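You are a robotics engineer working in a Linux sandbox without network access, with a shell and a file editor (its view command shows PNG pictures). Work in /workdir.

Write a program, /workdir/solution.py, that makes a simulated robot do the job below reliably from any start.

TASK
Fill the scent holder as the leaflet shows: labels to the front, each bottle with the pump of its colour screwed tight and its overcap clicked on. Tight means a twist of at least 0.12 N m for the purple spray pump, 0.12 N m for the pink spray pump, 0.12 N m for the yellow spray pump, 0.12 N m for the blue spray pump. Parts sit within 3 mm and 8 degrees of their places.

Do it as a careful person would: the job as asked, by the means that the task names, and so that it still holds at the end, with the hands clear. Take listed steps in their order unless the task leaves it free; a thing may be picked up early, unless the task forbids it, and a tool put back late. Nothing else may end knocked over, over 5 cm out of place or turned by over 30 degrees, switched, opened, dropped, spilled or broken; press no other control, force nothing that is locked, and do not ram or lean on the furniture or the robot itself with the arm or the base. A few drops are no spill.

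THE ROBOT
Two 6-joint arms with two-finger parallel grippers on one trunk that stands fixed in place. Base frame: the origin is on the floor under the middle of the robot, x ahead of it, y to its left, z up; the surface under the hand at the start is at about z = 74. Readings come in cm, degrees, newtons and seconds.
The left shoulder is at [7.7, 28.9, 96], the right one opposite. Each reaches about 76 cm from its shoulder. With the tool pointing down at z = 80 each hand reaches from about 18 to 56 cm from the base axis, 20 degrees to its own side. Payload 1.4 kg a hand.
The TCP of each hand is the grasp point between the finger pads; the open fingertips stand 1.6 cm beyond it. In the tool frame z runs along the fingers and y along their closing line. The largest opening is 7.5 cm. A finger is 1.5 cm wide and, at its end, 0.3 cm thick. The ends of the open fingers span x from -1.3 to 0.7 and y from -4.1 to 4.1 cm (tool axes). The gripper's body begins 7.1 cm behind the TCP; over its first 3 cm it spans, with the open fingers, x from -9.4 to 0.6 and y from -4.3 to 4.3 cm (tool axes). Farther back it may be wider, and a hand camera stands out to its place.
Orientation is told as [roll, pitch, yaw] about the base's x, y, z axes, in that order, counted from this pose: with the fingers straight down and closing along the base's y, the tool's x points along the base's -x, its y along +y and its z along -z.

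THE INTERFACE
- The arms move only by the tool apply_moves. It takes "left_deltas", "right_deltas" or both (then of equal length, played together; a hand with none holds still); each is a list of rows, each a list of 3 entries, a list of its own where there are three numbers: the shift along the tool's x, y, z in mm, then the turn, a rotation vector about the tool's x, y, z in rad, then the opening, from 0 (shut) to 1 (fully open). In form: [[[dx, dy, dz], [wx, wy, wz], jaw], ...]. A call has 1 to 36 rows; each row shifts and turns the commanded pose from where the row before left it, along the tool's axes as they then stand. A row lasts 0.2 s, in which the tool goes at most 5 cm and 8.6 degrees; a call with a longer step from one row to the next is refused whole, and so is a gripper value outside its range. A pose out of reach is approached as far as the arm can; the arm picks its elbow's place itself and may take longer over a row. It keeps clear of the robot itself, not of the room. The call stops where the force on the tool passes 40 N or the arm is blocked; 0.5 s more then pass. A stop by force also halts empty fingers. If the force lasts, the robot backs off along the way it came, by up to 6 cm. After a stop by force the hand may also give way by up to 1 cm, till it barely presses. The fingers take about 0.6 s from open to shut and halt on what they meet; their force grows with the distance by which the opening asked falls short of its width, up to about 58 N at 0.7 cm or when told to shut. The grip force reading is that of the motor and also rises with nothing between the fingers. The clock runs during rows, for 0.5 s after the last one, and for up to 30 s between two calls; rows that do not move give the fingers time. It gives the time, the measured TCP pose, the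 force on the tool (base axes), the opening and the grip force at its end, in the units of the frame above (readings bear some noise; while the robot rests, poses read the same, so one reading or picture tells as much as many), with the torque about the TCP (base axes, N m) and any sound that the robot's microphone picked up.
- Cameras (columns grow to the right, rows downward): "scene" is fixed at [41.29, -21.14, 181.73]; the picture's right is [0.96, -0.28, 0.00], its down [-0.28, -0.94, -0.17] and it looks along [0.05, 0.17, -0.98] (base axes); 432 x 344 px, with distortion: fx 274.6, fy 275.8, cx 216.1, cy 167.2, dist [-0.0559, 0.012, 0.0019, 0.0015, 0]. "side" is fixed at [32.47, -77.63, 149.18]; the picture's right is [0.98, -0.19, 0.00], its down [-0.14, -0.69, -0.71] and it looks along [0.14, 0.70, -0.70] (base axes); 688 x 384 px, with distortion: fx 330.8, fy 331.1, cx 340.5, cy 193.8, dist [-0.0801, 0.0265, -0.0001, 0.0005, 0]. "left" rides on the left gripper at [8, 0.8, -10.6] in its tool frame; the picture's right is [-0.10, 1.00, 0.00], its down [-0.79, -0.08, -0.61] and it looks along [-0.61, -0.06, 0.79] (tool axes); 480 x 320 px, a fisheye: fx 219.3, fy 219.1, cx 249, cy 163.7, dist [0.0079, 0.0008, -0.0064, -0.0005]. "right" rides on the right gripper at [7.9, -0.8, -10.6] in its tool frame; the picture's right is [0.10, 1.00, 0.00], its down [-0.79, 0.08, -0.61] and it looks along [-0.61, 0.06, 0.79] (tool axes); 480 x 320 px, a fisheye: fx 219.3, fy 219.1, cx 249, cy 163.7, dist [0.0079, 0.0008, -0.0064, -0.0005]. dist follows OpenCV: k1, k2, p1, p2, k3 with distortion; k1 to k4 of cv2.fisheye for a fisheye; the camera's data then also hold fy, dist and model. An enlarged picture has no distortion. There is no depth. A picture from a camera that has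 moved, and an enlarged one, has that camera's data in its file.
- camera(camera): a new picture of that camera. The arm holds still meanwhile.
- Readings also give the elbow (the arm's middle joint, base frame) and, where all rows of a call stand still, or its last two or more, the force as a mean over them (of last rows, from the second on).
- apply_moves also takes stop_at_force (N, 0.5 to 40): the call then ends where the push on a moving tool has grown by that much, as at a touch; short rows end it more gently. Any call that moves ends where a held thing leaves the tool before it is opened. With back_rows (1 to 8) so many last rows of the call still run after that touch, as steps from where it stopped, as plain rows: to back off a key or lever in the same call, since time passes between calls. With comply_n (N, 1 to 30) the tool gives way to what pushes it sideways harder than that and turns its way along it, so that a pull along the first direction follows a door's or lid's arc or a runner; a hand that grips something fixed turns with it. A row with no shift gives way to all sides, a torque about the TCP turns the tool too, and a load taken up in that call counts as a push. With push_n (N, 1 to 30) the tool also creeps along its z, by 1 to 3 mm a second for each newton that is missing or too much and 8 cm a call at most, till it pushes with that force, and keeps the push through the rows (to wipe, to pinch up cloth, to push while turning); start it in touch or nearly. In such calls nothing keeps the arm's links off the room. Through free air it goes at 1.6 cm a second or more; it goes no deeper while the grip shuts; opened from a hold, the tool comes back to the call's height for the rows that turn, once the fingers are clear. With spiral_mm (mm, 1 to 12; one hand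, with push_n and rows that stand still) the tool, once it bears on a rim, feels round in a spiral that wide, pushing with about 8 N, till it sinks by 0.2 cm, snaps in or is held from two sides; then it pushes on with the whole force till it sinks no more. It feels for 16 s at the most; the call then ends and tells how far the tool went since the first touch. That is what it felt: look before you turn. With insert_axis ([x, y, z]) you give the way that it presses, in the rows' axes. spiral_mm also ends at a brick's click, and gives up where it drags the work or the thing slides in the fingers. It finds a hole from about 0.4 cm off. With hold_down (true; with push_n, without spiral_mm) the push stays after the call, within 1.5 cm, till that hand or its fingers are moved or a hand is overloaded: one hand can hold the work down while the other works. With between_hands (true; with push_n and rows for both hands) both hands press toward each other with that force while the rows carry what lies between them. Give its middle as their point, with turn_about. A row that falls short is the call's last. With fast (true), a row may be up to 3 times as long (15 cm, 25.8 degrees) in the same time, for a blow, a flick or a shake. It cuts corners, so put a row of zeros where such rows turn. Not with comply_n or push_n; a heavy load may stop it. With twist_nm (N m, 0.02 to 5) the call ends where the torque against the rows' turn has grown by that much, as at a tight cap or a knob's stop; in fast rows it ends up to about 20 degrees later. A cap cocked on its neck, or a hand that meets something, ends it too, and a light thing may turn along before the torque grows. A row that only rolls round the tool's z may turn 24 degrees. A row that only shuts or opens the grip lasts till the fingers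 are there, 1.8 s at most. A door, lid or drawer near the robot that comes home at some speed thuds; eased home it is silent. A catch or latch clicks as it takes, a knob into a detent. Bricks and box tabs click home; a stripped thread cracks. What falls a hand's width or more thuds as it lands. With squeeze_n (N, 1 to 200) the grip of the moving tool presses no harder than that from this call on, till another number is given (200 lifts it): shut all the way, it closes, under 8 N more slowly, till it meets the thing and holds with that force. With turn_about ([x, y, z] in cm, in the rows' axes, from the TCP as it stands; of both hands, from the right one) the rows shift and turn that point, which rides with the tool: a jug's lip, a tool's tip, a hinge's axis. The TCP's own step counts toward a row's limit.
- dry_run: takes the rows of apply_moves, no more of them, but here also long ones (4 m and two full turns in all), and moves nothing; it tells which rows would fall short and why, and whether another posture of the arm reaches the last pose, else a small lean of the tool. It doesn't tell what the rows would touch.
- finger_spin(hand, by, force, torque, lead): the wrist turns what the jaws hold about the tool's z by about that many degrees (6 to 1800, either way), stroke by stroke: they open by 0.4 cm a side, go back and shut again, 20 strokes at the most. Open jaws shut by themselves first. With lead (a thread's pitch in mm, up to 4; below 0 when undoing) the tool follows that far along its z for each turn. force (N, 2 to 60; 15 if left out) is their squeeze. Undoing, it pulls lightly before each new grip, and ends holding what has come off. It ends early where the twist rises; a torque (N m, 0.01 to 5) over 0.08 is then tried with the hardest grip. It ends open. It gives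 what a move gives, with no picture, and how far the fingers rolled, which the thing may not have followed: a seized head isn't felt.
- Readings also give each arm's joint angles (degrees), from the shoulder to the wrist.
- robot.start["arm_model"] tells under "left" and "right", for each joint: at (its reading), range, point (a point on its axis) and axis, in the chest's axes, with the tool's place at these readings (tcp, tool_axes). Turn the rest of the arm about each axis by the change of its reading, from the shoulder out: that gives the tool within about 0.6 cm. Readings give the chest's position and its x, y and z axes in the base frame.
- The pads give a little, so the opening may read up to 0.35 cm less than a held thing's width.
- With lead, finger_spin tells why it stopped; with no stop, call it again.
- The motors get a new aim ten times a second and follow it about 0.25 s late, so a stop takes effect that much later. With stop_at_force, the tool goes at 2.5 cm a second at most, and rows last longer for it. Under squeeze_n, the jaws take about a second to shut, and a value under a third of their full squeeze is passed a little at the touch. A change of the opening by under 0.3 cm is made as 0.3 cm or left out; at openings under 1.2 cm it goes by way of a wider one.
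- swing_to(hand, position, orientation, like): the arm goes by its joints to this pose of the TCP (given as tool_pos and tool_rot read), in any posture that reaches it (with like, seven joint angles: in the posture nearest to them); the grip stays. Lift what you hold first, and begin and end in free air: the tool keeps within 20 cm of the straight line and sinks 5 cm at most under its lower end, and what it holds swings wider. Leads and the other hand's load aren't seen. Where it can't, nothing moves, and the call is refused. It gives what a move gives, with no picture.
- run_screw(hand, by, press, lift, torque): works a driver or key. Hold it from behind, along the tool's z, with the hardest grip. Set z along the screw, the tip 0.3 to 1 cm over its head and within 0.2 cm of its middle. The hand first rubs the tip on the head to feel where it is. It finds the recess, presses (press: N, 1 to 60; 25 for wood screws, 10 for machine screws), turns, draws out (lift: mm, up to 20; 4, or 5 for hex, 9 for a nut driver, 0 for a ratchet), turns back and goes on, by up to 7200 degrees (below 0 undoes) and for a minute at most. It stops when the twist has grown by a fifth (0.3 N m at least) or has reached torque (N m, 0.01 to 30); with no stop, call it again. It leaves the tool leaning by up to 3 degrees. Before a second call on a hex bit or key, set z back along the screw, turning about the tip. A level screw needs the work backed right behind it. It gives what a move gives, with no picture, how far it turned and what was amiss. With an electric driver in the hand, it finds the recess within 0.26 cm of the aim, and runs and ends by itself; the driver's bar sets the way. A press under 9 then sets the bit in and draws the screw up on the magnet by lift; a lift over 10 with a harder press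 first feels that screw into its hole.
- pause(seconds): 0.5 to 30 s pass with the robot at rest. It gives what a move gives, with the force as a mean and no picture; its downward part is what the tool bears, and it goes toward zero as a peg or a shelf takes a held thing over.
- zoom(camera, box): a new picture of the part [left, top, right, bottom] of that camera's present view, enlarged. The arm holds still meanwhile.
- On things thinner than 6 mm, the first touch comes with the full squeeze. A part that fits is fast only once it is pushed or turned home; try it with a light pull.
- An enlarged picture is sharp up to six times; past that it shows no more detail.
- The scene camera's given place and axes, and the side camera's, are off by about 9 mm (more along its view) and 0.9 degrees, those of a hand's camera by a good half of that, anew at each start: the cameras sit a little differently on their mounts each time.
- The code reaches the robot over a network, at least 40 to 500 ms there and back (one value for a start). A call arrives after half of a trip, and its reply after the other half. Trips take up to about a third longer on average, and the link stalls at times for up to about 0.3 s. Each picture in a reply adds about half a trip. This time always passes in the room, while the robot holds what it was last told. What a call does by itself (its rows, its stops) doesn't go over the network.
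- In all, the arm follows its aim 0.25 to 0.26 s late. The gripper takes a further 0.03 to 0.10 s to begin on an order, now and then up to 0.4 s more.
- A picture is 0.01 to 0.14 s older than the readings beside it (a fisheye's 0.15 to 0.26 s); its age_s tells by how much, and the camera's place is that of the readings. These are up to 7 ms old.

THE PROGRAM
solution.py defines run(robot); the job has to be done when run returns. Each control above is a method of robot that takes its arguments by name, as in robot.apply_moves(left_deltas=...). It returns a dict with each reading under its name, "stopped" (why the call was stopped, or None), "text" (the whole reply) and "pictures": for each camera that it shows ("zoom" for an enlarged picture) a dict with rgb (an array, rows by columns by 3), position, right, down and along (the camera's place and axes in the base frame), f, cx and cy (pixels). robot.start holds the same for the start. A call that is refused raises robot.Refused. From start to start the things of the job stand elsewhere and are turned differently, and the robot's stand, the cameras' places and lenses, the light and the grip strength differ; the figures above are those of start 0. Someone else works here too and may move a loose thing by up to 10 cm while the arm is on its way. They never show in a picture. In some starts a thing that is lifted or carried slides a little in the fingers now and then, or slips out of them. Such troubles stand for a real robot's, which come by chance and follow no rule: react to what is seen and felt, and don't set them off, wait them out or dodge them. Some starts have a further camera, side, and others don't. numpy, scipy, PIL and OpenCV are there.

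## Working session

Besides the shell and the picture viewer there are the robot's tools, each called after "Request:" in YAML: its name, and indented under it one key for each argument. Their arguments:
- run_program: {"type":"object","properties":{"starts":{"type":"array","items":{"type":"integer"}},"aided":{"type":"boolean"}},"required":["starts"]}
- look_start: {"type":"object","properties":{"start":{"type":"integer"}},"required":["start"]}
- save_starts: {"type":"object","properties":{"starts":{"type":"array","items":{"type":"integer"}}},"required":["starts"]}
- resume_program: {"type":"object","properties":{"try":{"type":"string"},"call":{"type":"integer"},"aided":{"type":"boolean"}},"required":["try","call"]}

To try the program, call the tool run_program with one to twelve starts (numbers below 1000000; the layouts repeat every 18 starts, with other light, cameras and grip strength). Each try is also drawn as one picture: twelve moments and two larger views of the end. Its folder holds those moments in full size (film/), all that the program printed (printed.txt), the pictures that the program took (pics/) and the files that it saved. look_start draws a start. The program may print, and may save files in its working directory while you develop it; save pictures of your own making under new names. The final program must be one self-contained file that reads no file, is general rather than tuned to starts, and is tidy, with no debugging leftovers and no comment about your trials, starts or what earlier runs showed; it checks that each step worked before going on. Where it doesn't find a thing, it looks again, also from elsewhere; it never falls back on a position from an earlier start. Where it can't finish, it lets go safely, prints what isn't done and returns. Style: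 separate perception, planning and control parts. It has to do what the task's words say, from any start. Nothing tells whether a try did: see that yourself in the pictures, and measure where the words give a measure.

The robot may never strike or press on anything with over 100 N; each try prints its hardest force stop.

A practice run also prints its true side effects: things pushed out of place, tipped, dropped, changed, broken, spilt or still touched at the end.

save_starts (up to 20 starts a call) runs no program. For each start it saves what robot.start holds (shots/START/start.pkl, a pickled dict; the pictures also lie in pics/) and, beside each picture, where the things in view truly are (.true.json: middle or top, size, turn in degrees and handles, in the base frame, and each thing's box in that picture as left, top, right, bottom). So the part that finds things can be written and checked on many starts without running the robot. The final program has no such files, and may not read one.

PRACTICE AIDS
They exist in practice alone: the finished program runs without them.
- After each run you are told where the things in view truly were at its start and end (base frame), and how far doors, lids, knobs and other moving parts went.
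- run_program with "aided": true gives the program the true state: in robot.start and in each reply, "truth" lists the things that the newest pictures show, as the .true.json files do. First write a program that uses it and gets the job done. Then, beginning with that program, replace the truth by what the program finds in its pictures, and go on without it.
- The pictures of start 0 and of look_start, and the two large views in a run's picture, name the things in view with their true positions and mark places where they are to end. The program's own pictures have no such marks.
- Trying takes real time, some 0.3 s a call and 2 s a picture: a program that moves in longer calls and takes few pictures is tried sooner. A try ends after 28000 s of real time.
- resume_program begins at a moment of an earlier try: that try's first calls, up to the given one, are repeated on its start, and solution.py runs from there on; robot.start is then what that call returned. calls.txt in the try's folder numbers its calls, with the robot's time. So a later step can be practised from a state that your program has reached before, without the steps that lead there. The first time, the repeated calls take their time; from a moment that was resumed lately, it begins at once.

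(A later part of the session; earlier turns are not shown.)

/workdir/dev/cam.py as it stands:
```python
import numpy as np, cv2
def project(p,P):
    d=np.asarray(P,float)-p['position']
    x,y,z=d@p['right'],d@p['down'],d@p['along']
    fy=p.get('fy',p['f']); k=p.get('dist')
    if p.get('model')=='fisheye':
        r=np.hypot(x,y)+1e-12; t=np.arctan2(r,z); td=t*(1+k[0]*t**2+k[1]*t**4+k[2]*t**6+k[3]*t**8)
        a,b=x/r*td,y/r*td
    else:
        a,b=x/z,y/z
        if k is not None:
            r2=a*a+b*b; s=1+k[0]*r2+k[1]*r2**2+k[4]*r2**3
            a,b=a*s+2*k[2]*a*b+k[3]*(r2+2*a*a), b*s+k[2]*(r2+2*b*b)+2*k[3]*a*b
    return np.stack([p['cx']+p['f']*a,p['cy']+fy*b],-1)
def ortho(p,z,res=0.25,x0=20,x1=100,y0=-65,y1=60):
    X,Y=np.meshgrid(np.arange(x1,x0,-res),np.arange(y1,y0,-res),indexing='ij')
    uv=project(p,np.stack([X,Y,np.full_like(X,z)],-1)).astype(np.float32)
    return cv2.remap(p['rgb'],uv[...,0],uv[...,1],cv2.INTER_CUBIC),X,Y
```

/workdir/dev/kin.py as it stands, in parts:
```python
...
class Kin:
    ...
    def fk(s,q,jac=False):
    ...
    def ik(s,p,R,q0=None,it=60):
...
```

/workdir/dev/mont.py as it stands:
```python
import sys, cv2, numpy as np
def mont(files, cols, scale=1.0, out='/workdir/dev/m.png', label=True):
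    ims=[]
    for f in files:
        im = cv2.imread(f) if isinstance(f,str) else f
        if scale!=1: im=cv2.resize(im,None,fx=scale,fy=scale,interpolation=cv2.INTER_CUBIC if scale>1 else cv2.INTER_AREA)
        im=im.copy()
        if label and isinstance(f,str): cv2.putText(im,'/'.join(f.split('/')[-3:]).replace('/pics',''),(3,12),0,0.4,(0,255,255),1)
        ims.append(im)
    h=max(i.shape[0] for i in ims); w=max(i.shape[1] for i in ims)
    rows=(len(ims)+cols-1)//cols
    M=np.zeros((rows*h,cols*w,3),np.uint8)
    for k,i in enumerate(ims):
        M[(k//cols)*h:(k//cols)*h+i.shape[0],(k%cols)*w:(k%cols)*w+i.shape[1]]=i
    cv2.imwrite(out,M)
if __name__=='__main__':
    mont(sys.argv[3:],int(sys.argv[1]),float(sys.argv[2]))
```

View /workdir/dev/m.png

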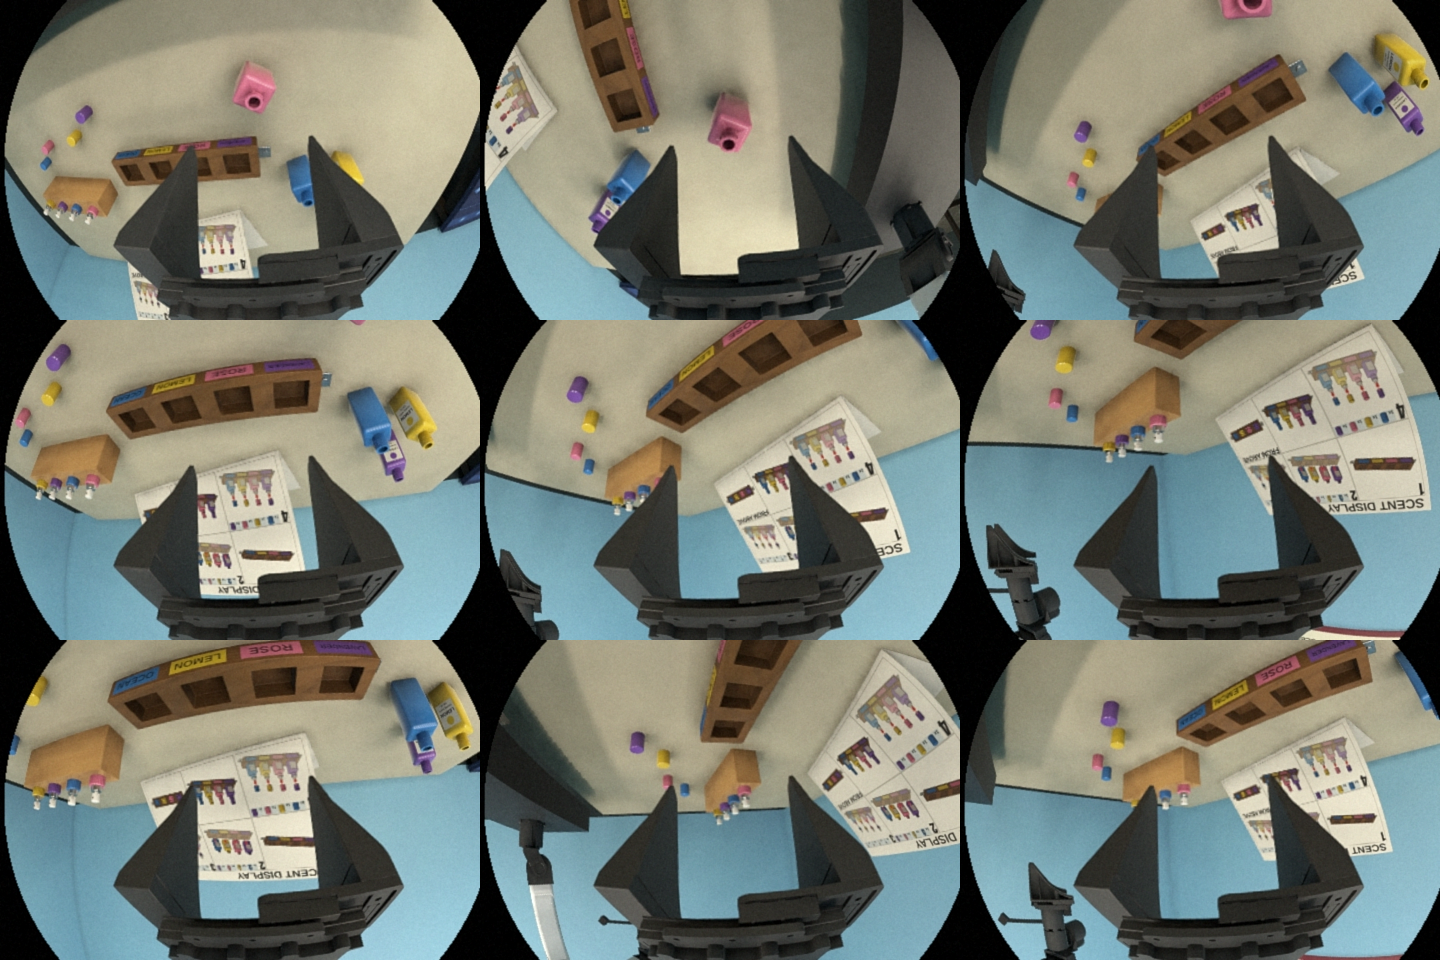

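```bash
cd /workdir/dev; python3 - <<'E'
import pickle,sys,cv2
from mont import mont
D=pickle.load(open('/workdir/runs/007_start7/log.pkl','rb'))
Z=lambda l:l['r']['pictures']['zoom']['rgb'][...,::-1]
g=lambda tag,cam:[l for l in D['log'] if l['tag']==tag and l.get('cam')==cam]
a=[Z(g('yellow scent bottle','side')[0])[:,150:530],Z(g('blue spray pump','side')[0])[:,150:530],Z(g('holder','scene')[0]),Z(g('holder','scene')[3])]
a+=[Z(l) for l in g('fingersz','left')]
mont(a,4)
E
```

```text
(no output)
```

View /workdir/dev/m.png

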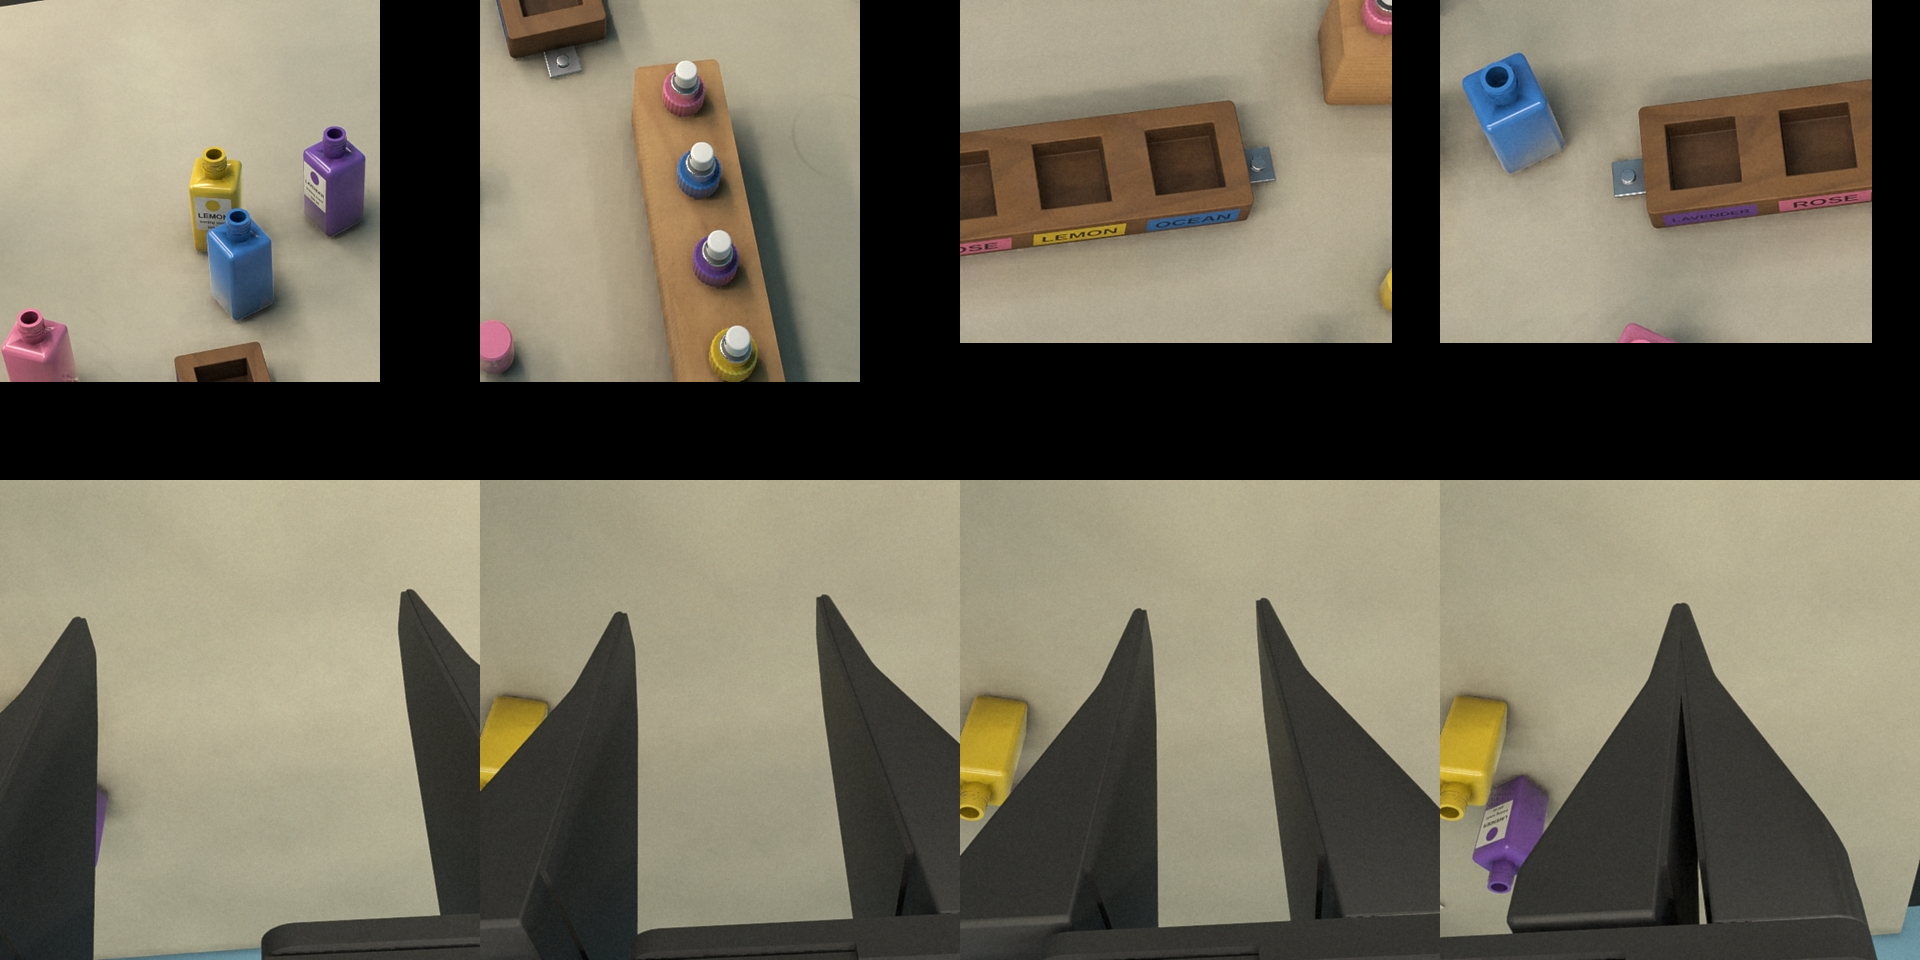

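```bash
cd /workdir/dev; python3 - <<'E'
from kin import *
np.set_printoptions(precision=2,suppress=True,linewidth=170)
for run in ('007_start7','007_start12'):
  D=pickle.load(open(f'../runs/{run}/log.pkl','rb'))
  for h in ('left','right'):
    K=Kin(D['start'],h); ix=[0,1,3,4,5,6]
    M=[l for l in D['log'] if l['tag']=='move' and l['hand']==h][11:58]
    S=[];T=[]
    for k,l in enumerate(M):
        r=l['r'];q=np.radians(np.array(r[h+'_joint angles'])[ix]);p,R,J,_=K.fk(q,True)
        qc,e=K.ik(l['cp'],l['cR'],q); J[:3]/=100
        S.append(qc-q);T.append(J.T@np.r_[r[h+'_wrist_force'],r[h+'_ft_torque']])
    S=np.array(S);T=np.array(T)
    out=[]
    for j in range(6):
        a=np.polyfit(S[:,j],T[:,j],1); out.append('k=%.1f off=%.2fdeg res=%.2f'%(a[0],np.degrees(-a[1]/a[0]),np.std(T[:,j]-np.polyval(a,S[:,j]))))
    print(h,' | '.join(out))
E
```

```text
left k=-34.6 off=-0.11deg res=0.33 | k=13.0 off=-0.58deg res=0.79 | k=-68.8 off=-0.33deg res=0.82 | k=26.6 off=-0.26deg res=1.02 | k=1.6 off=0.63deg res=0.14 | k=-4.1 off=1.50deg res=0.08
right k=-27.2 off=-0.12deg res=0.24 | k=11.3 off=0.14deg res=0.70 | k=-71.5 off=-0.43deg res=0.83 | k=25.6 off=-0.09deg res=0.96 | k=0.6 off=0.36deg res=0.09 | k=-3.6 off=1.48deg res=0.07
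left k=-24.3 off=-0.08deg res=0.25 | k=13.6 off=-1.05deg res=0.76 | k=-76.5 off=-0.14deg res=0.85 | k=28.0 off=-0.37deg res=1.06 | k=-0.3 off=-3.01deg res=0.11 | k=-3.9 off=1.41deg res=0.08
right k=-30.3 off=-0.01deg res=0.26 | k=17.7 off=-0.14deg res=0.74 | k=-78.4 off=-0.33deg res=0.92 | k=30.7 off=-0.04deg res=1.11 | k=0.1 off=-2.46deg res=0.12 | k=-3.9 off=1.42deg res=0.08
```

```bash
cd /workdir/dev; python3 - <<'E'
from kin import *
np.set_printoptions(precision=2,suppress=True,linewidth=170)
D=pickle.load(open(f'../runs/007_start7/log.pkl','rb'))
for h in ('left','right'):
    K=Kin(D['start'],h); ix=[0,1,3,4,5,6]
    M=[l for l in D['log'] if l['tag']=='move' and l['hand']==h][28:58]
    S=[];T=[];W=[]
    for k,l in enumerate(M):
        r=l['r'];q=np.radians(np.array(r[h+'_joint angles'])[ix]);p,R,J,_=K.fk(q,True)
        qc,e=K.ik(l['cp'],l['cR'],q); J[:3]/=100
        W.append(np.r_[r[h+'_wrist_force'],r[h+'_ft_torque']])
        S.append(qc-q);T.append(J.T@W[-1])
    S=np.c_[np.array(S),np.ones(len(S))];T=np.array(T)
    A=np.linalg.lstsq(S,T,rcond=None)[0]
    print(A.T, (S@A-T).std(0), np.std(W,0))
E
```

```text
[[-15.08   3.36   1.97   0.55  -3.48  -2.91   0.15]
 [ -7.06 -12.33 -33.32   7.27  -4.31   2.    -0.06]
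 [ -8.1   19.24 -54.12  13.24  -9.03   5.28  -0.11]
 [ -6.72  22.22 -31.06   6.33  -4.92   4.52  -0.09]
 [  6.96  -1.44  -1.77  -0.87  -0.76   1.99  -0.05]
 [ -0.7    0.52   1.46   0.51  -0.05  -4.32   0.13]] [0.24 0.23 0.46 0.3  0.11 0.04] [4.32 3.03 1.74 0.07 0.07 0.07]
[[-20.96   0.86   6.3    0.18  -0.4    0.81  -0.03]
 [ 24.06 -15.17 -45.83  -0.29 -10.6    0.84   0.04]
 [ 40.05  10.43 -78.05  -1.03 -18.59  -2.59   0.07]
 [ 21.2   16.21 -46.71  -1.94 -10.75  -1.35   0.03]
 [  8.46  -0.17  -2.63  -0.64  -1.73   0.83   0.03]
 [ -2.03  -0.23   1.21   0.44  -0.25  -3.62   0.1 ]] [0.17 0.3  0.52 0.33 0.07 0.03] [4.13 3.1  1.52 0.08 0.06 0.06]
```

```bash
cd /workdir/dev; python3 - <<'E'
from kin import *
from scipy.optimize import least_squares
np.set_printoptions(precision=2,suppress=True,linewidth=170)
for run in ('007_start7','007_start12'):
 D=pickle.load(open(f'../runs/{run}/log.pkl','rb'))
 for h in ('left','right'):
    K=Kin(D['start'],h); ix=[0,1,3,4,5,6]
    M=[l for l in D['log'] if l['tag']=='move' and l['hand']==h][11:58]
    S=[];Js=[];W=[]
    for k,l in enumerate(M):
        r=l['r'];q=np.radians(np.array(r[h+'_joint angles'])[ix]);p,R,J,_=K.fk(q,True)
        qc,e=K.ik(l['cp'],l['cR'],q); J[:3]/=100
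        W.append(np.r_[r[h+'_wrist_force'],r[h+'_ft_torque']]);S.append(qc-q);Js.append(J)
    S=np.array(S);W=np.array(W);Js=np.array(Js)
    for name,P in (('pinv',np.array([np.linalg.pinv(J[:3].T) for J in Js])),('full',np.array([np.linalg.inv(J.T)[:3] for J in Js]))):
        A=np.concatenate([-P*S[:,None,:],-P],2).reshape(-1,12); b=W[:,:3].ravel()
        x=np.linalg.lstsq(A,b,rcond=1e-4)[0]; print(h,name,x[:6],(A@x-b).std())
    for name,P in (('Tfull',np.array([np.linalg.inv(J.T)[3:] for J in Js])),):
        A=np.concatenate([-P*S[:,None,:],-P],2).reshape(-1,12); b=W[:,3:].ravel()
        x=np.linalg.lstsq(A,b,rcond=1e-4)[0]; print(h,name,x[:6],(A@x-b).std())
E
```

```text
left pinv [ 46.33  24.39 113.79   8.96  -6.1  -10.27] 1.4648780071588872
left full [20.7  32.94 18.66  7.09 -0.95  3.62] 1.2141940729623009
left Tfull [-5.3   0.6  -0.81  1.78  1.67  2.39] 0.034741003977874656
right pinv [ 31.4   24.36 125.05  10.52 -10.43 -46.22] 1.3372672242726664
right full [18.24 32.06 18.61  4.61  4.73 -0.43] 1.2069360992586482
right Tfull [-0.37  0.3  -0.8   1.62  1.42  2.36] 0.037617328844111925
left pinv [ 45.66  25.46 138.35  23.     9.47  49.18] 1.3697150919070211
left full [23.72 32.97 22.29  3.2  -2.05  2.84] 1.117972669568061
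left Tfull [-1.27  0.03 -0.42  1.38  1.78  2.39] 0.03413462215547226
right pinv [ 55.34  19.05 135.84  10.67   8.55  -1.55] 1.494245140719177
right full [27.07 32.97 20.73  4.35  2.01  1.31] 1.3515276999304244
right Tfull [ 0.18  0.14 -0.41  1.35  1.51  2.48] 0.0353599679050807
```

```bash
cd /workdir; cat > dev/base1.py <<'E'
import numpy as np, pickle, time
from scipy.spatial.transform import Rotation as Rot
R0=np.diag([-1.,1,-1]); IX=[0,1,3,4,5,6]
def rot_read(rpy): return Rot.from_euler('xyz',rpy,degrees=True).as_matrix()@R0
def toolR(az,tilt): return Rot.from_euler('ZY',[az,-tilt],degrees=True).as_matrix()@R0
LOG=[]
E
sed -n '/^class Kin/,$p' dev/kin.py >> dev/base1.py; sed -n '2,15p' dev/cam.py | grep -v '^def ortho' >> dev/base1.py; cat >> dev/base1.py <<'E'
BAND=np.radians([0.37,1.35,1.2,0.9,0.9,1.0])
class Arm:
    def __init__(s,robot,h):
        s.robot=robot;s.h=h;s.K=Kin(robot.start,h);s.upd(robot.start);s.qc=s.q.copy();s.jaw=1.;s.hi=BAND.copy();s.lo=-BAND
    def upd(s,r):
        s.r=r;s.p=np.array(r[s.h+'_tool_pos']);s.R=rot_read(r[s.h+'_tool_rot']);q=np.radians(np.array(r[s.h+'_joint angles'])[IX])
        p,R,J,_=s.K.fk(q,True); A=np.vstack([J[:3]/0.01,np.eye(6)/0.0005]); 
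        s.q=q+np.linalg.lstsq(A,np.r_[(s.p-p)/0.01,np.zeros(6)],rcond=None)[0]
    def send(s,Q,free=True,tag='move',qd=None,**k):
        rows=[];p0,Ra=s.K.fk(s.qc); qa=s.qc
        for q in Q:
            p1,R1=s.K.fk(q); w=Rot.from_matrix(Ra.T@R1).as_rotvec(); n=int(max(1,np.ceil(np.linalg.norm(p1-p0)/4.8),np.ceil(np.linalg.norm(w)/0.145)))
            for i in range(n):
                rows.append([(10*Ra.T@(p1-p0)/n).tolist(),(w/n).tolist(),s.jaw]);Ra=Ra@Rot.from_rotvec(w/n).as_matrix()
            p0=p1
        q0=s.q; qc0=s.qc
        for i in range(0,len(rows),36):
            r=s.robot.apply_moves(**{s.h+'_deltas':rows[i:i+36]},**k); s.upd(r)
        s.qc=Q[-1].copy()
        LOG.append(dict(tag=tag,hand=s.h,qc=s.qc,qc0=qc0,q=s.q,q0=q0,qd=qd,r=r,n=len(rows),hi=s.hi.copy(),lo=s.lo.copy()))
        return r
    def learn(s,q0,dirs):
        sl=s.qc-s.q; d=s.q-q0
        for j in range(6):
            if dirs[j]>0 and (d[j]>0.0015 or sl[j]>s.hi[j]): s.hi[j]=sl[j]
            if dirs[j]<0 and (d[j]<-0.0015 or sl[j]<s.lo[j]): s.lo[j]=sl[j]
    def line(s,p,R,step=2.5,hold=3,tag='line'):
        p=np.array(p,float);p0,Ra=s.K.fk(s.q);w=Rot.from_matrix(Ra.T@R).as_rotvec()
        n=int(max(1,np.ceil(np.linalg.norm(p-p0)/step),np.ceil(np.linalg.norm(w)/(step*0.04))))
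        q=s.q;Q=[];sl=s.qc-s.q;dirs=np.zeros(6)
        for i in range(1,n+1):
            q1,e=s.K.ik(p0+(p-p0)*i/n,Ra@Rot.from_rotvec(w*i/n).as_matrix(),q)
            if e>0.3: print('ik short',p,e)
            d=q1-q;dirs=np.where(abs(d)>0.0007,np.sign(d),dirs);sl=np.where(d>0.0007,s.hi,np.where(d<-0.0007,s.lo,sl));Q.append(q1+sl);q=q1
        q0=s.q; s.send(Q+[Q[-1]]*hold,tag=tag,qd=q); 
        if n==1: s.learn(q0,dirs)
    def go(s,p,R,it=3,step=2.5):
        s.line(p,R,step); out=[]
        for i in range(it+1):
            out.append('%.2f/%.1f'%(np.linalg.norm(s.p-p),np.degrees(Rot.from_matrix(s.R@R.T).magnitude())))
            if i<it: s.line(p,R,hold=2,tag='fine')
        return out
def snap(robot,tag,cam,box=None,**k):
    r=robot.camera(camera=cam) if box is None else robot.zoom(camera=cam,box=[int(b) for b in box])
    LOG.append(dict(tag=tag,cam=cam,box=box,r=r,**k)); return r
def save(robot): pickle.dump(dict(start=robot.start,log=LOG),open('log.pkl','wb'))
E
(cat dev/base1.py; cat <<'E'
def closeups(robot,A,tag,P,half):
    pic=snap(robot,tag+'_wide',A.h)['pictures'][A.h]
    u,v=project(pic,P); u=np.clip(u,half,480-half); v=np.clip(v,half,320-half)
    snap(robot,tag,A.h,[u-half,v-half,u+half,v+half])
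def run(robot):
  try:
    f=open('out.txt','w')
    L=Arm(robot,'left');Rr=Arm(robot,'right')
    T={t['name']:np.array(t['centre']) for t in robot.start['truth']}
    rng=np.random.default_rng(0)
    L.go([40,12,93],toolR(-20,30))
    for i in range(12):
        p=np.array([42,5,93.])+rng.normal(size=3)*(1.5 if i<6 else 0.4)
        print(L.go(p,toolR(-30,30),it=4),file=f)
    # bottle from the side
    L.go([40,30,92],toolR(0,45),it=0);L.go([44,30,83],toolR(0,48),it=1); closeups(robot,L,'bottle',T['yellow scent bottle'],75); closeups(robot,L,'neck',T['yellow scent bottle']+[0,0,3.5],40)
    L.go([44,30,93],toolR(0,30),it=0);L.go([46,29,89],toolR(0,15),it=1); closeups(robot,L,'neck',T['yellow scent bottle']+[0,0,3.5],40)
    L.go([40,20,93],toolR(0,15),it=0)
    # holder
    for p,az,t in (([44,2,86],0,15),([43,-2,84],0,35),([44,6,86],-50,20)):
        L.go([p[0],p[1],92],toolR(az,t),it=0);L.go(p,toolR(az,t),it=1); snap(robot,'holder_wide','left'); snap(robot,'holder','left',[130,0,370,200]); snap(robot,'holder','left',[40,0,240,200]); snap(robot,'holder','left',[240,0,440,200]);L.go([p[0],p[1],92],toolR(az,t),it=0)
    # pump and cap
    Rr.go([40,-30,93],toolR(0,45),it=0);Rr.go([49,-30.5,84.5],toolR(0,50),it=1); closeups(robot,Rr,'pump',T['blue spray pump']+[0,0,3.3],40); closeups(robot,Rr,'pump2',T['blue spray pump']+[0,0,1],100)
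    Rr.go([40,-30,90],toolR(0,30),it=0);Rr.go([35,-24,80],toolR(0,35),it=1); closeups(robot,Rr,'cap',T['yellow overcap'],40)
    Rr.go([35,-24,92],toolR(0,0),it=0)
    # the right hand as the left one sees it
    Rr.go([34,-10,90],toolR(0,0),it=0); L.go([34,12,94],toolR(-85,50),it=0)
    closeups(robot,L,'hand',[34,-10,97],90);closeups(robot,L,'finger',[34,-10,92],40)
    Rr.go([34,-10,90],toolR(90,0),it=0);closeups(robot,L,'hand',[34,-10,97],90);closeups(robot,L,'finger',[34,-10,92],40)
    Rr.jaw=0.33;Rr.go([34,-10,90],toolR(90,0),it=1);closeups(robot,L,'finger',[34,-10,92],40)
    L.go([34,22,94],toolR(-30,20),it=0)
    for d in (3,0.5,0.2):
        t=L.r['clock'];p=L.p+[d,0,0]; r=robot.swing_to(hand='left',position=p.tolist(),orientation=L.r['left_tool_rot']); L.upd(r); print('swing',d,(L.p-p).round(2),r['clock']-t,file=f)
    print(r['text'],file=f)
  finally: save(robot); f.close()
E
) > solution.py; python3 -c "import solution" && echo ok
```

```text
ok
```

Request:
run_program:
  starts: [7]
  aided: true

```text
start 7: the program ran to its end; ended at 162 s after 133 calls; force stops 0; side effects: none; picture: runs/008_start7/film.png
truly, at the start (base frame, cm): purple scent bottle middle [62.0, 29.2, 78.9], turned -67.0 degrees; pink scent bottle middle [33.8, 14.1, 78.9], turned 148.0 degrees; yellow scent bottle middle [51.4, 29.1, 78.9], turned -20.0 degrees; blue scent bottle middle [51.7, 21.2, 78.9], turned 110.0 degrees; purple spray pump middle [52.8, -36.0, 80.0], turned -97.0 degrees; purple overcap middle [33.9, -17.8, 75.5], turned -65.0 degrees; pink spray pump middle [54.1, -24.9, 80.0], turned -97.0 degrees; pink overcap middle [38.9, -35.9, 75.5], turned -63.0 degrees; yellow spray pump middle [52.1, -41.6, 80.0], turned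 -97.0 degrees; yellow overcap middle [38.3, -23.9, 75.5], turned -83.0 degrees; blue spray pump middle [53.4, -30.5, 80.0], turned -97.0 degrees; blue overcap middle [43.4, -41.7, 75.5], turned -103.0 degrees; pump stand middle [53.1, -33.3, 77.7], turned -97.0 degrees
truly, at the end (base frame, cm): purple scent bottle middle [62.0, 29.2, 78.9], turned -67.0 degrees; pink scent bottle middle [33.8, 14.1, 78.9], turned 148.0 degrees; yellow scent bottle middle [51.4, 29.1, 78.9], turned -20.0 degrees; blue scent bottle middle [51.7, 21.2, 78.9], turned 110.0 degrees; purple spray pump middle [52.8, -36.0, 80.0], turned -97.0 degrees; purple overcap middle [33.9, -17.8, 75.5], turned -65.0 degrees; pink spray pump middle [54.1, -24.9, 80.0], turned -97.0 degrees; pink overcap middle [38.9, -35.9, 75.5], turned -63.0 degrees; yellow spray pump middle [52.1, -41.6, 80.0], turned -97.0 degrees; yellow overcap middle [38.3, -23.9, 75.5], turned -83.0 degrees; blue spray pump middle [53.4, -30.5, 80.0], turned -97.0 degrees; blue overcap middle [43.4, -41.7, 75.5], turned -103.0 degrees; pump stand middle [53.1, -33.3, 77.7], turned -97.0 degrees; leaflet middle [79.2, -9.4, 87.3], turned -73.0 degrees
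```

```bash
cd /workdir; d=$(ls -d runs/*|tail -1); head -18 $d/out.txt; cd dev; python3 - <<E
import pickle,sys,cv2
from mont import mont
D=pickle.load(open('/workdir/$d/log.pkl','rb'))
Z=lambda l:l['r']['pictures']['zoom']['rgb'][::-1,::-1,::-1]
mont([Z(l) for l in D['log'] if l['tag'] in ('bottle','neck','pump','pump2','cap','hand','finger')],4)
E
```

```text
['0.17/0.4', '0.17/0.4', '0.07/0.4', '0.03/0.1', '0.14/0.2']
['0.27/0.4', '0.23/0.5', '0.10/0.2', '0.18/0.3', '0.11/0.2']
['0.26/0.2', '0.23/0.1', '0.22/0.3', '0.21/0.3', '0.18/0.2']
['0.40/0.5', '0.31/0.4', '0.27/0.3', '0.22/0.5', '0.30/0.5']
['0.19/0.2', '0.08/0.3', '0.08/0.1', '0.10/0.2', '0.24/0.1']
['0.24/0.3', '0.23/0.3', '0.13/0.3', '0.14/0.3', '0.08/0.4']
['0.36/0.4', '0.11/0.3', '0.15/0.2', '0.12/0.2', '0.08/0.0']
['0.20/0.1', '0.07/0.3', '0.04/0.2', '0.13/0.4', '0.12/0.2']
['0.15/0.3', '0.14/0.3', '0.08/0.1', '0.23/0.3', '0.19/0.2']
['0.48/0.8', '0.36/0.4', '0.18/0.3', '0.17/0.3', '0.10/0.3']
['0.05/0.2', '0.07/0.1', '0.14/0.1', '0.09/0.1', '0.04/0.1']
['0.38/0.6', '0.16/0.3', '0.26/0.4', '0.06/0.2', '0.30/0.7']
swing 3 [-0.82 -0.04 -0.31] 0.9000000000000057
swing 0.5 [-0.43  0.   -0.01] 0.8000000000000114
swing 0.2 [-0.2  -0.02  0.  ] 0.9000000000000057
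clock: 161.8
left_tool_pos: [36.21, 22.08, 93.54]
left_tool_rot: [-0.1, -18.6, -29.3]
```

View /workdir/dev/m.png

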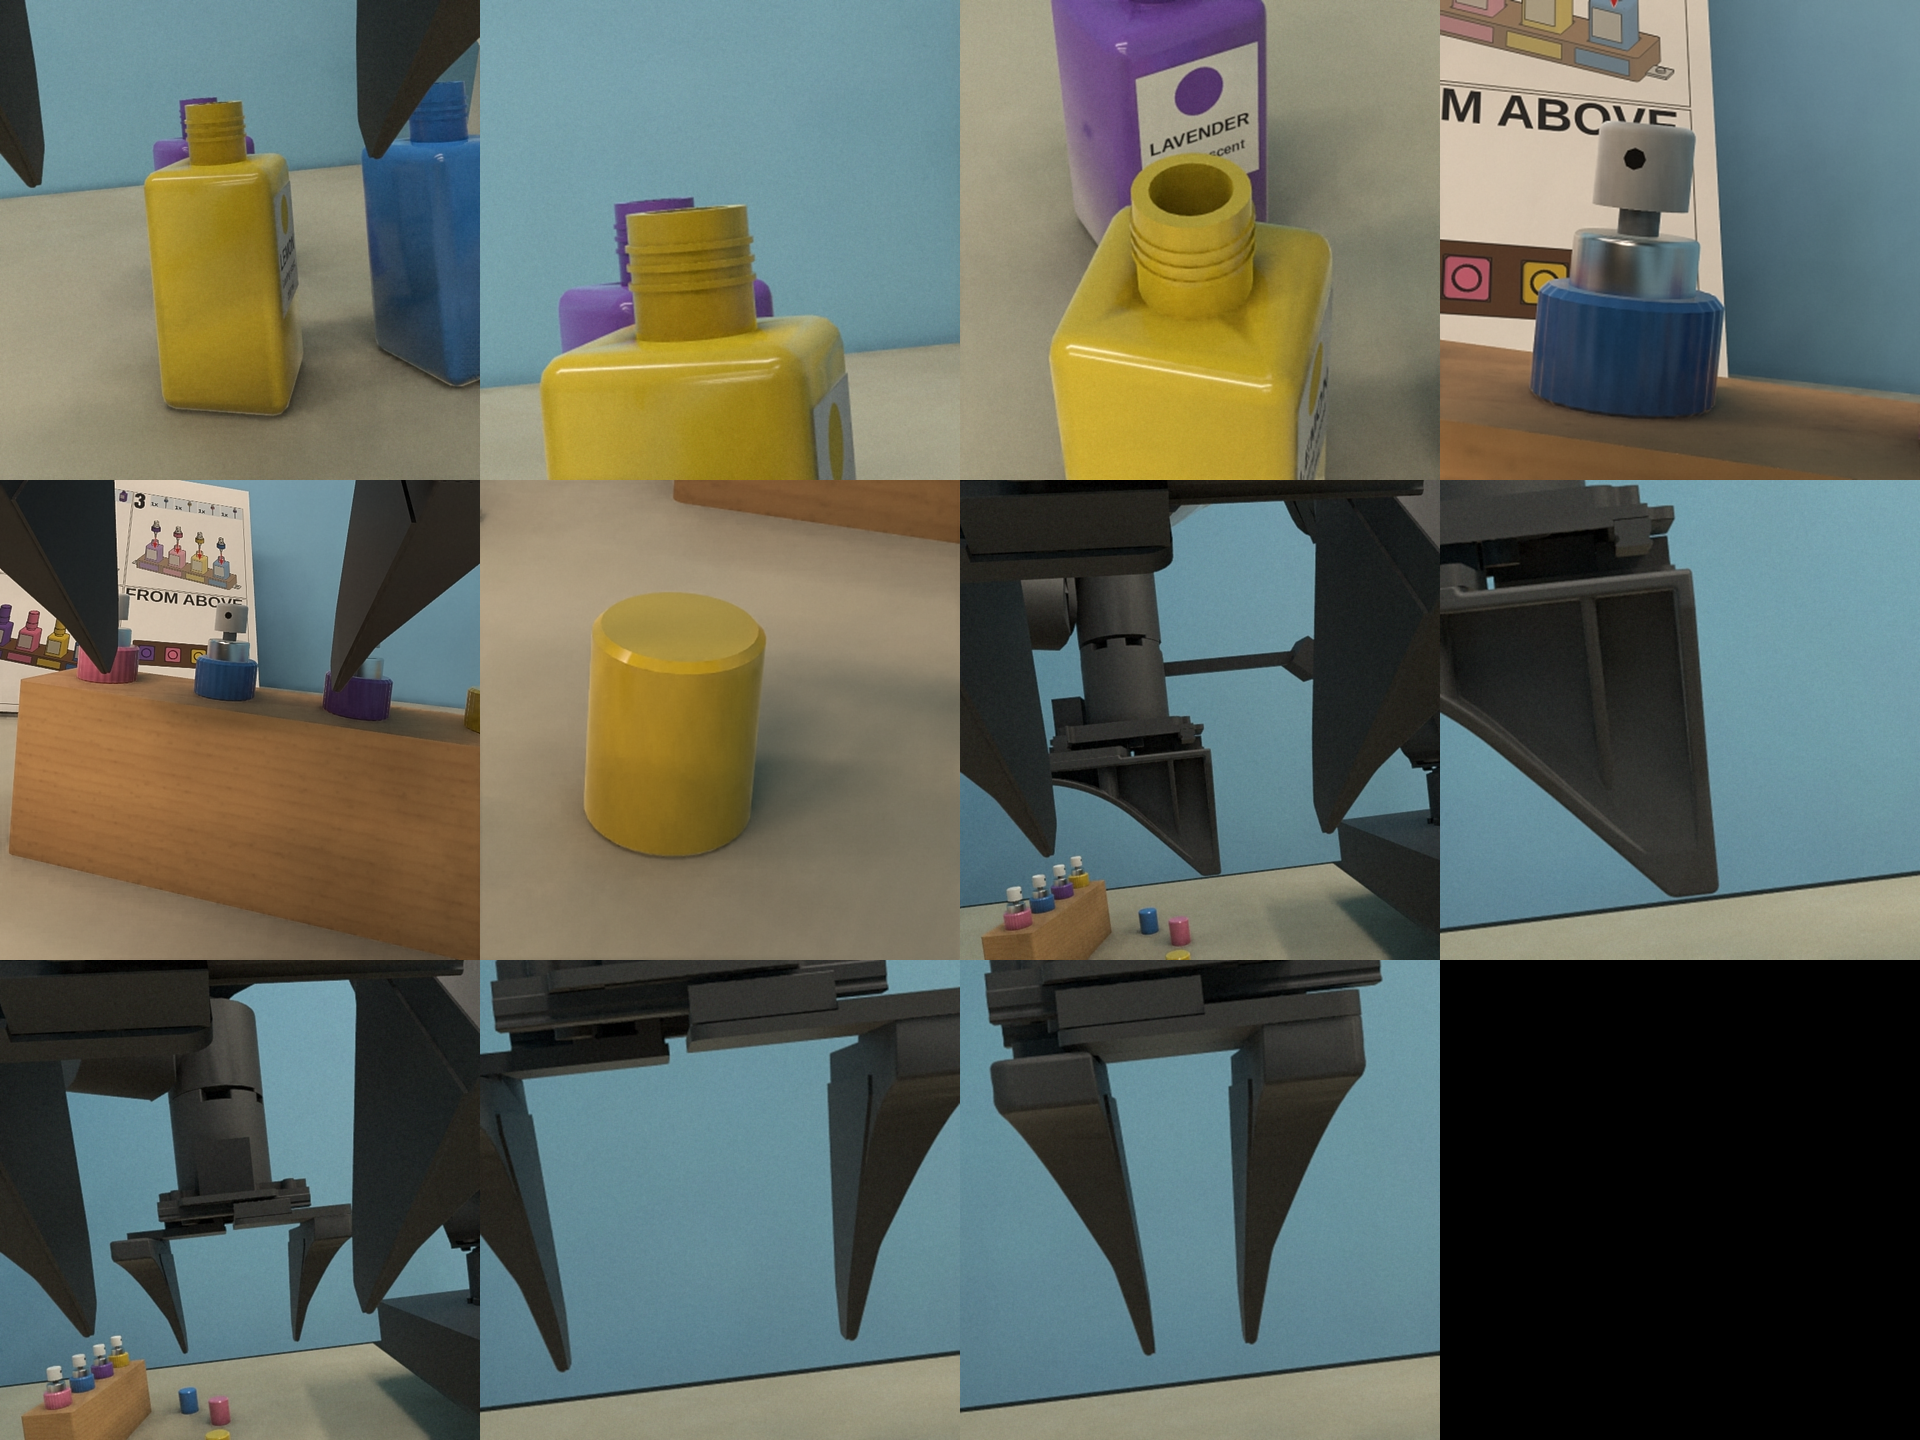

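```bash
cd /workdir/dev; python3 - <<'E'
import pickle,json,cv2,numpy as np
from cam import *
np.set_printoptions(precision=2,suppress=True,linewidth=170)
def hs(c):
    h=cv2.cvtColor(np.float32(c).reshape(-1,1,3),cv2.COLOR_RGB2HSV).reshape(-1,3); return h
res={}
for i in range(18):
    s=pickle.load(open(f'../shots/{i}/start.pkl','rb'))
    for cam in ('scene','left','right','side'):
        p=s['pictures'][cam]
        X,Y=np.meshgrid(np.arange(28,62,1.),np.arange(-50,50,1.))
        uv=project(p,np.stack([X,Y,X*0+74],-1)).reshape(-1,2).round().astype(int);H,W=p['rgb'].shape[:2]
        uv=uv[(uv[:,0]>0)&(uv[:,0]<W)&(uv[:,1]>0)&(uv[:,1]<H)]
        c=p['rgb'][uv[:,1],uv[:,0]].astype(float); c=c[c.sum(1)>np.percentile(c.sum(1),45)]
        tab=np.median(c,0); res.setdefault('table',[]).append(np.r_[tab[0]/tab[1],tab[1],tab[2]/tab[1]])
        wb=p['rgb']/tab*np.array([.66,.64,.54])
        for t in json.load(open(f'../shots/{i}/pics/000_{cam}.true.json'))['things']:
            if 'bottle' in t['name'] and cam!='right' or 'stand' in t['name'] and cam=='side':
                a,b,c2,d=t['box']; h=hs(wb[b:d,a:c2]); h=h[(h[:,2]>0.22)]
                if len(h)<100: continue
                h=h[h[:,1]>np.percentile(h[:,1],60)]; res.setdefault(t['name'],[]).append(np.median(h,0))
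for k,v in res.items():
    print(k,len(v),np.percentile(v,[3,15,50,85,97],axis=0).T.tolist().__repr__()[:0],np.percentile(v,[3,15,50,85,97],axis=0).T.ravel())
E
```

```text
Traceback (most recent call last):
  File "<stdin>", line 19, in <module>
KeyError: 'box'
```

```bash
cd /workdir/dev; cat > /tmp/c.py <<'E'
import pickle,json,cv2,numpy as np
from cam import *
np.set_printoptions(precision=2,suppress=True,linewidth=170)
def hs(c):
    h=cv2.cvtColor(np.float32(c).reshape(-1,1,3),cv2.COLOR_RGB2HSV).reshape(-1,3); return h
res={}
for i in range(18):
    s=pickle.load(open(f'../shots/{i}/start.pkl','rb'))
    for cam in ('scene','left','right','side'):
        p=s['pictures'][cam]
        X,Y=np.meshgrid(np.arange(28,62,1.),np.arange(-50,50,1.))
        uv=project(p,np.stack([X,Y,X*0+74],-1)).reshape(-1,2).round().astype(int);H,W=p['rgb'].shape[:2]
        uv=uv[(uv[:,0]>0)&(uv[:,0]<W)&(uv[:,1]>0)&(uv[:,1]<H)]
        c=p['rgb'][uv[:,1],uv[:,0]].astype(float); c=c[c.sum(1)>np.percentile(c.sum(1),45)]
        tab=np.median(c,0); res.setdefault('table',[]).append(np.r_[tab[0]/tab[1],tab[1],tab[2]/tab[1]])
        wb=p['rgb']/tab*np.array([.66,.64,.54])
        for t in json.load(open(f'../shots/{i}/pics/000_{cam}.true.json'))['things']:
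            if 'box' in t and ('bottle' in t['name'] and cam!='right' or 'stand' in t['name'] and cam=='side'):
                a,b,c2,d=t['box']; h=hs(wb[b:d,a:c2]); h=h[(h[:,2]>0.22)]
                if len(h)<100: continue
                h=h[h[:,1]>np.percentile(h[:,1],60)]; res.setdefault(t['name'],[]).append(np.median(h,0))
for k,v in res.items():
    print(k,len(v),np.percentile(v,[3,15,50,85,97],axis=0).T.ravel())
E
PYTHONPATH=. python3 /tmp/c.py; python3 - <<E
import pickle,sys,cv2
from mont import mont
D=pickle.load(open('/workdir/runs/008_start7/log.pkl','rb'))
Z=lambda l:l['r']['pictures']['zoom']['rgb'][::-1,::-1,::-1]
H=[Z(l) for l in D['log'] if l['tag'] in ('holder',)]
mont([H[0],H[4],H[8]],3)
E
```

```text
Traceback (most recent call last):
  File "/tmp/c.py", line 1, in <module>
    import pickle,json,cv2,numpy as np
ModuleNotFoundError: No module named 'cv2'
```

View /workdir/dev/m.png

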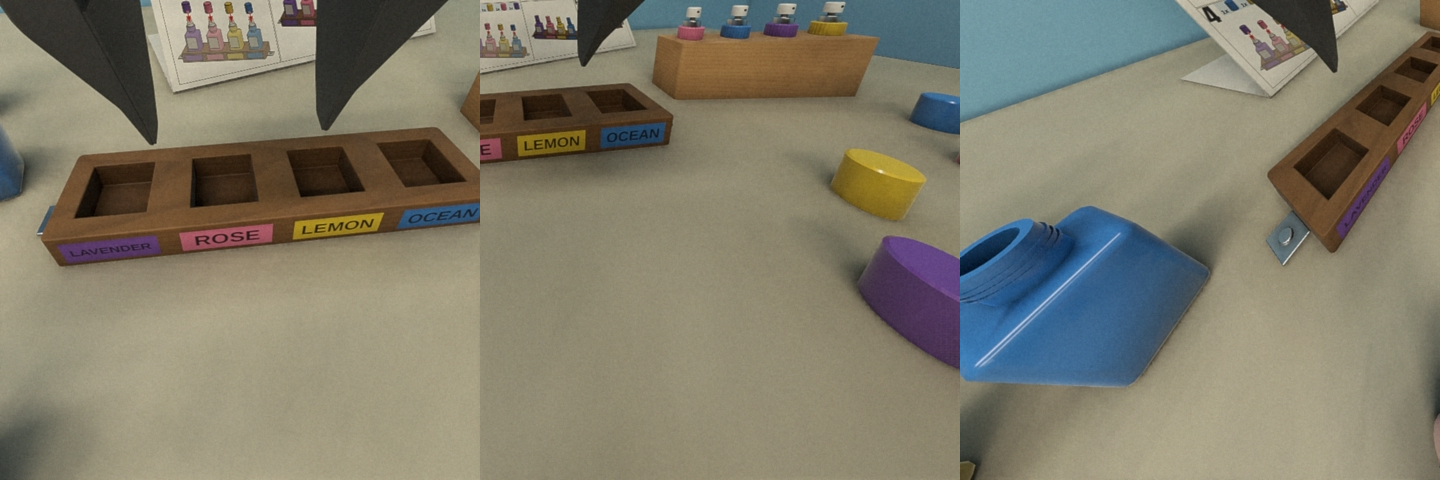

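```bash
cd /workdir/dev; python3 - < /tmp/c.py
```

```text
table 72 [  1.     1.04   1.07   1.1    1.11 128.   131.65 151.   180.05 196.87   0.78   0.81   0.84   0.87   0.88]
purple scent bottle 48 [266.03 268.1  270.34 273.33 277.     0.27   0.36   0.4    0.45   0.48   0.32   0.34   0.44   0.51   0.55]
pink scent bottle 52 [342.75 343.86 345.38 347.85 349.19   0.28   0.36   0.42   0.44   0.46   0.4    0.43   0.59   0.67   0.7 ]
yellow scent bottle 48 [47.19 47.57 48.24 49.17 49.88  0.59  0.64  0.69  0.72  0.76  0.42  0.46  0.61  0.68  0.74]
blue scent bottle 54 [209.38 210.47 211.34 212.1  213.06   0.36   0.53   0.58   0.64   0.66   0.34   0.38   0.49   0.56   0.58]
pump stand 18 [32.06 32.35 33.72 35.99 37.04  0.43  0.45  0.49  0.51  0.55  0.36  0.44  0.52  0.55  0.57]
```

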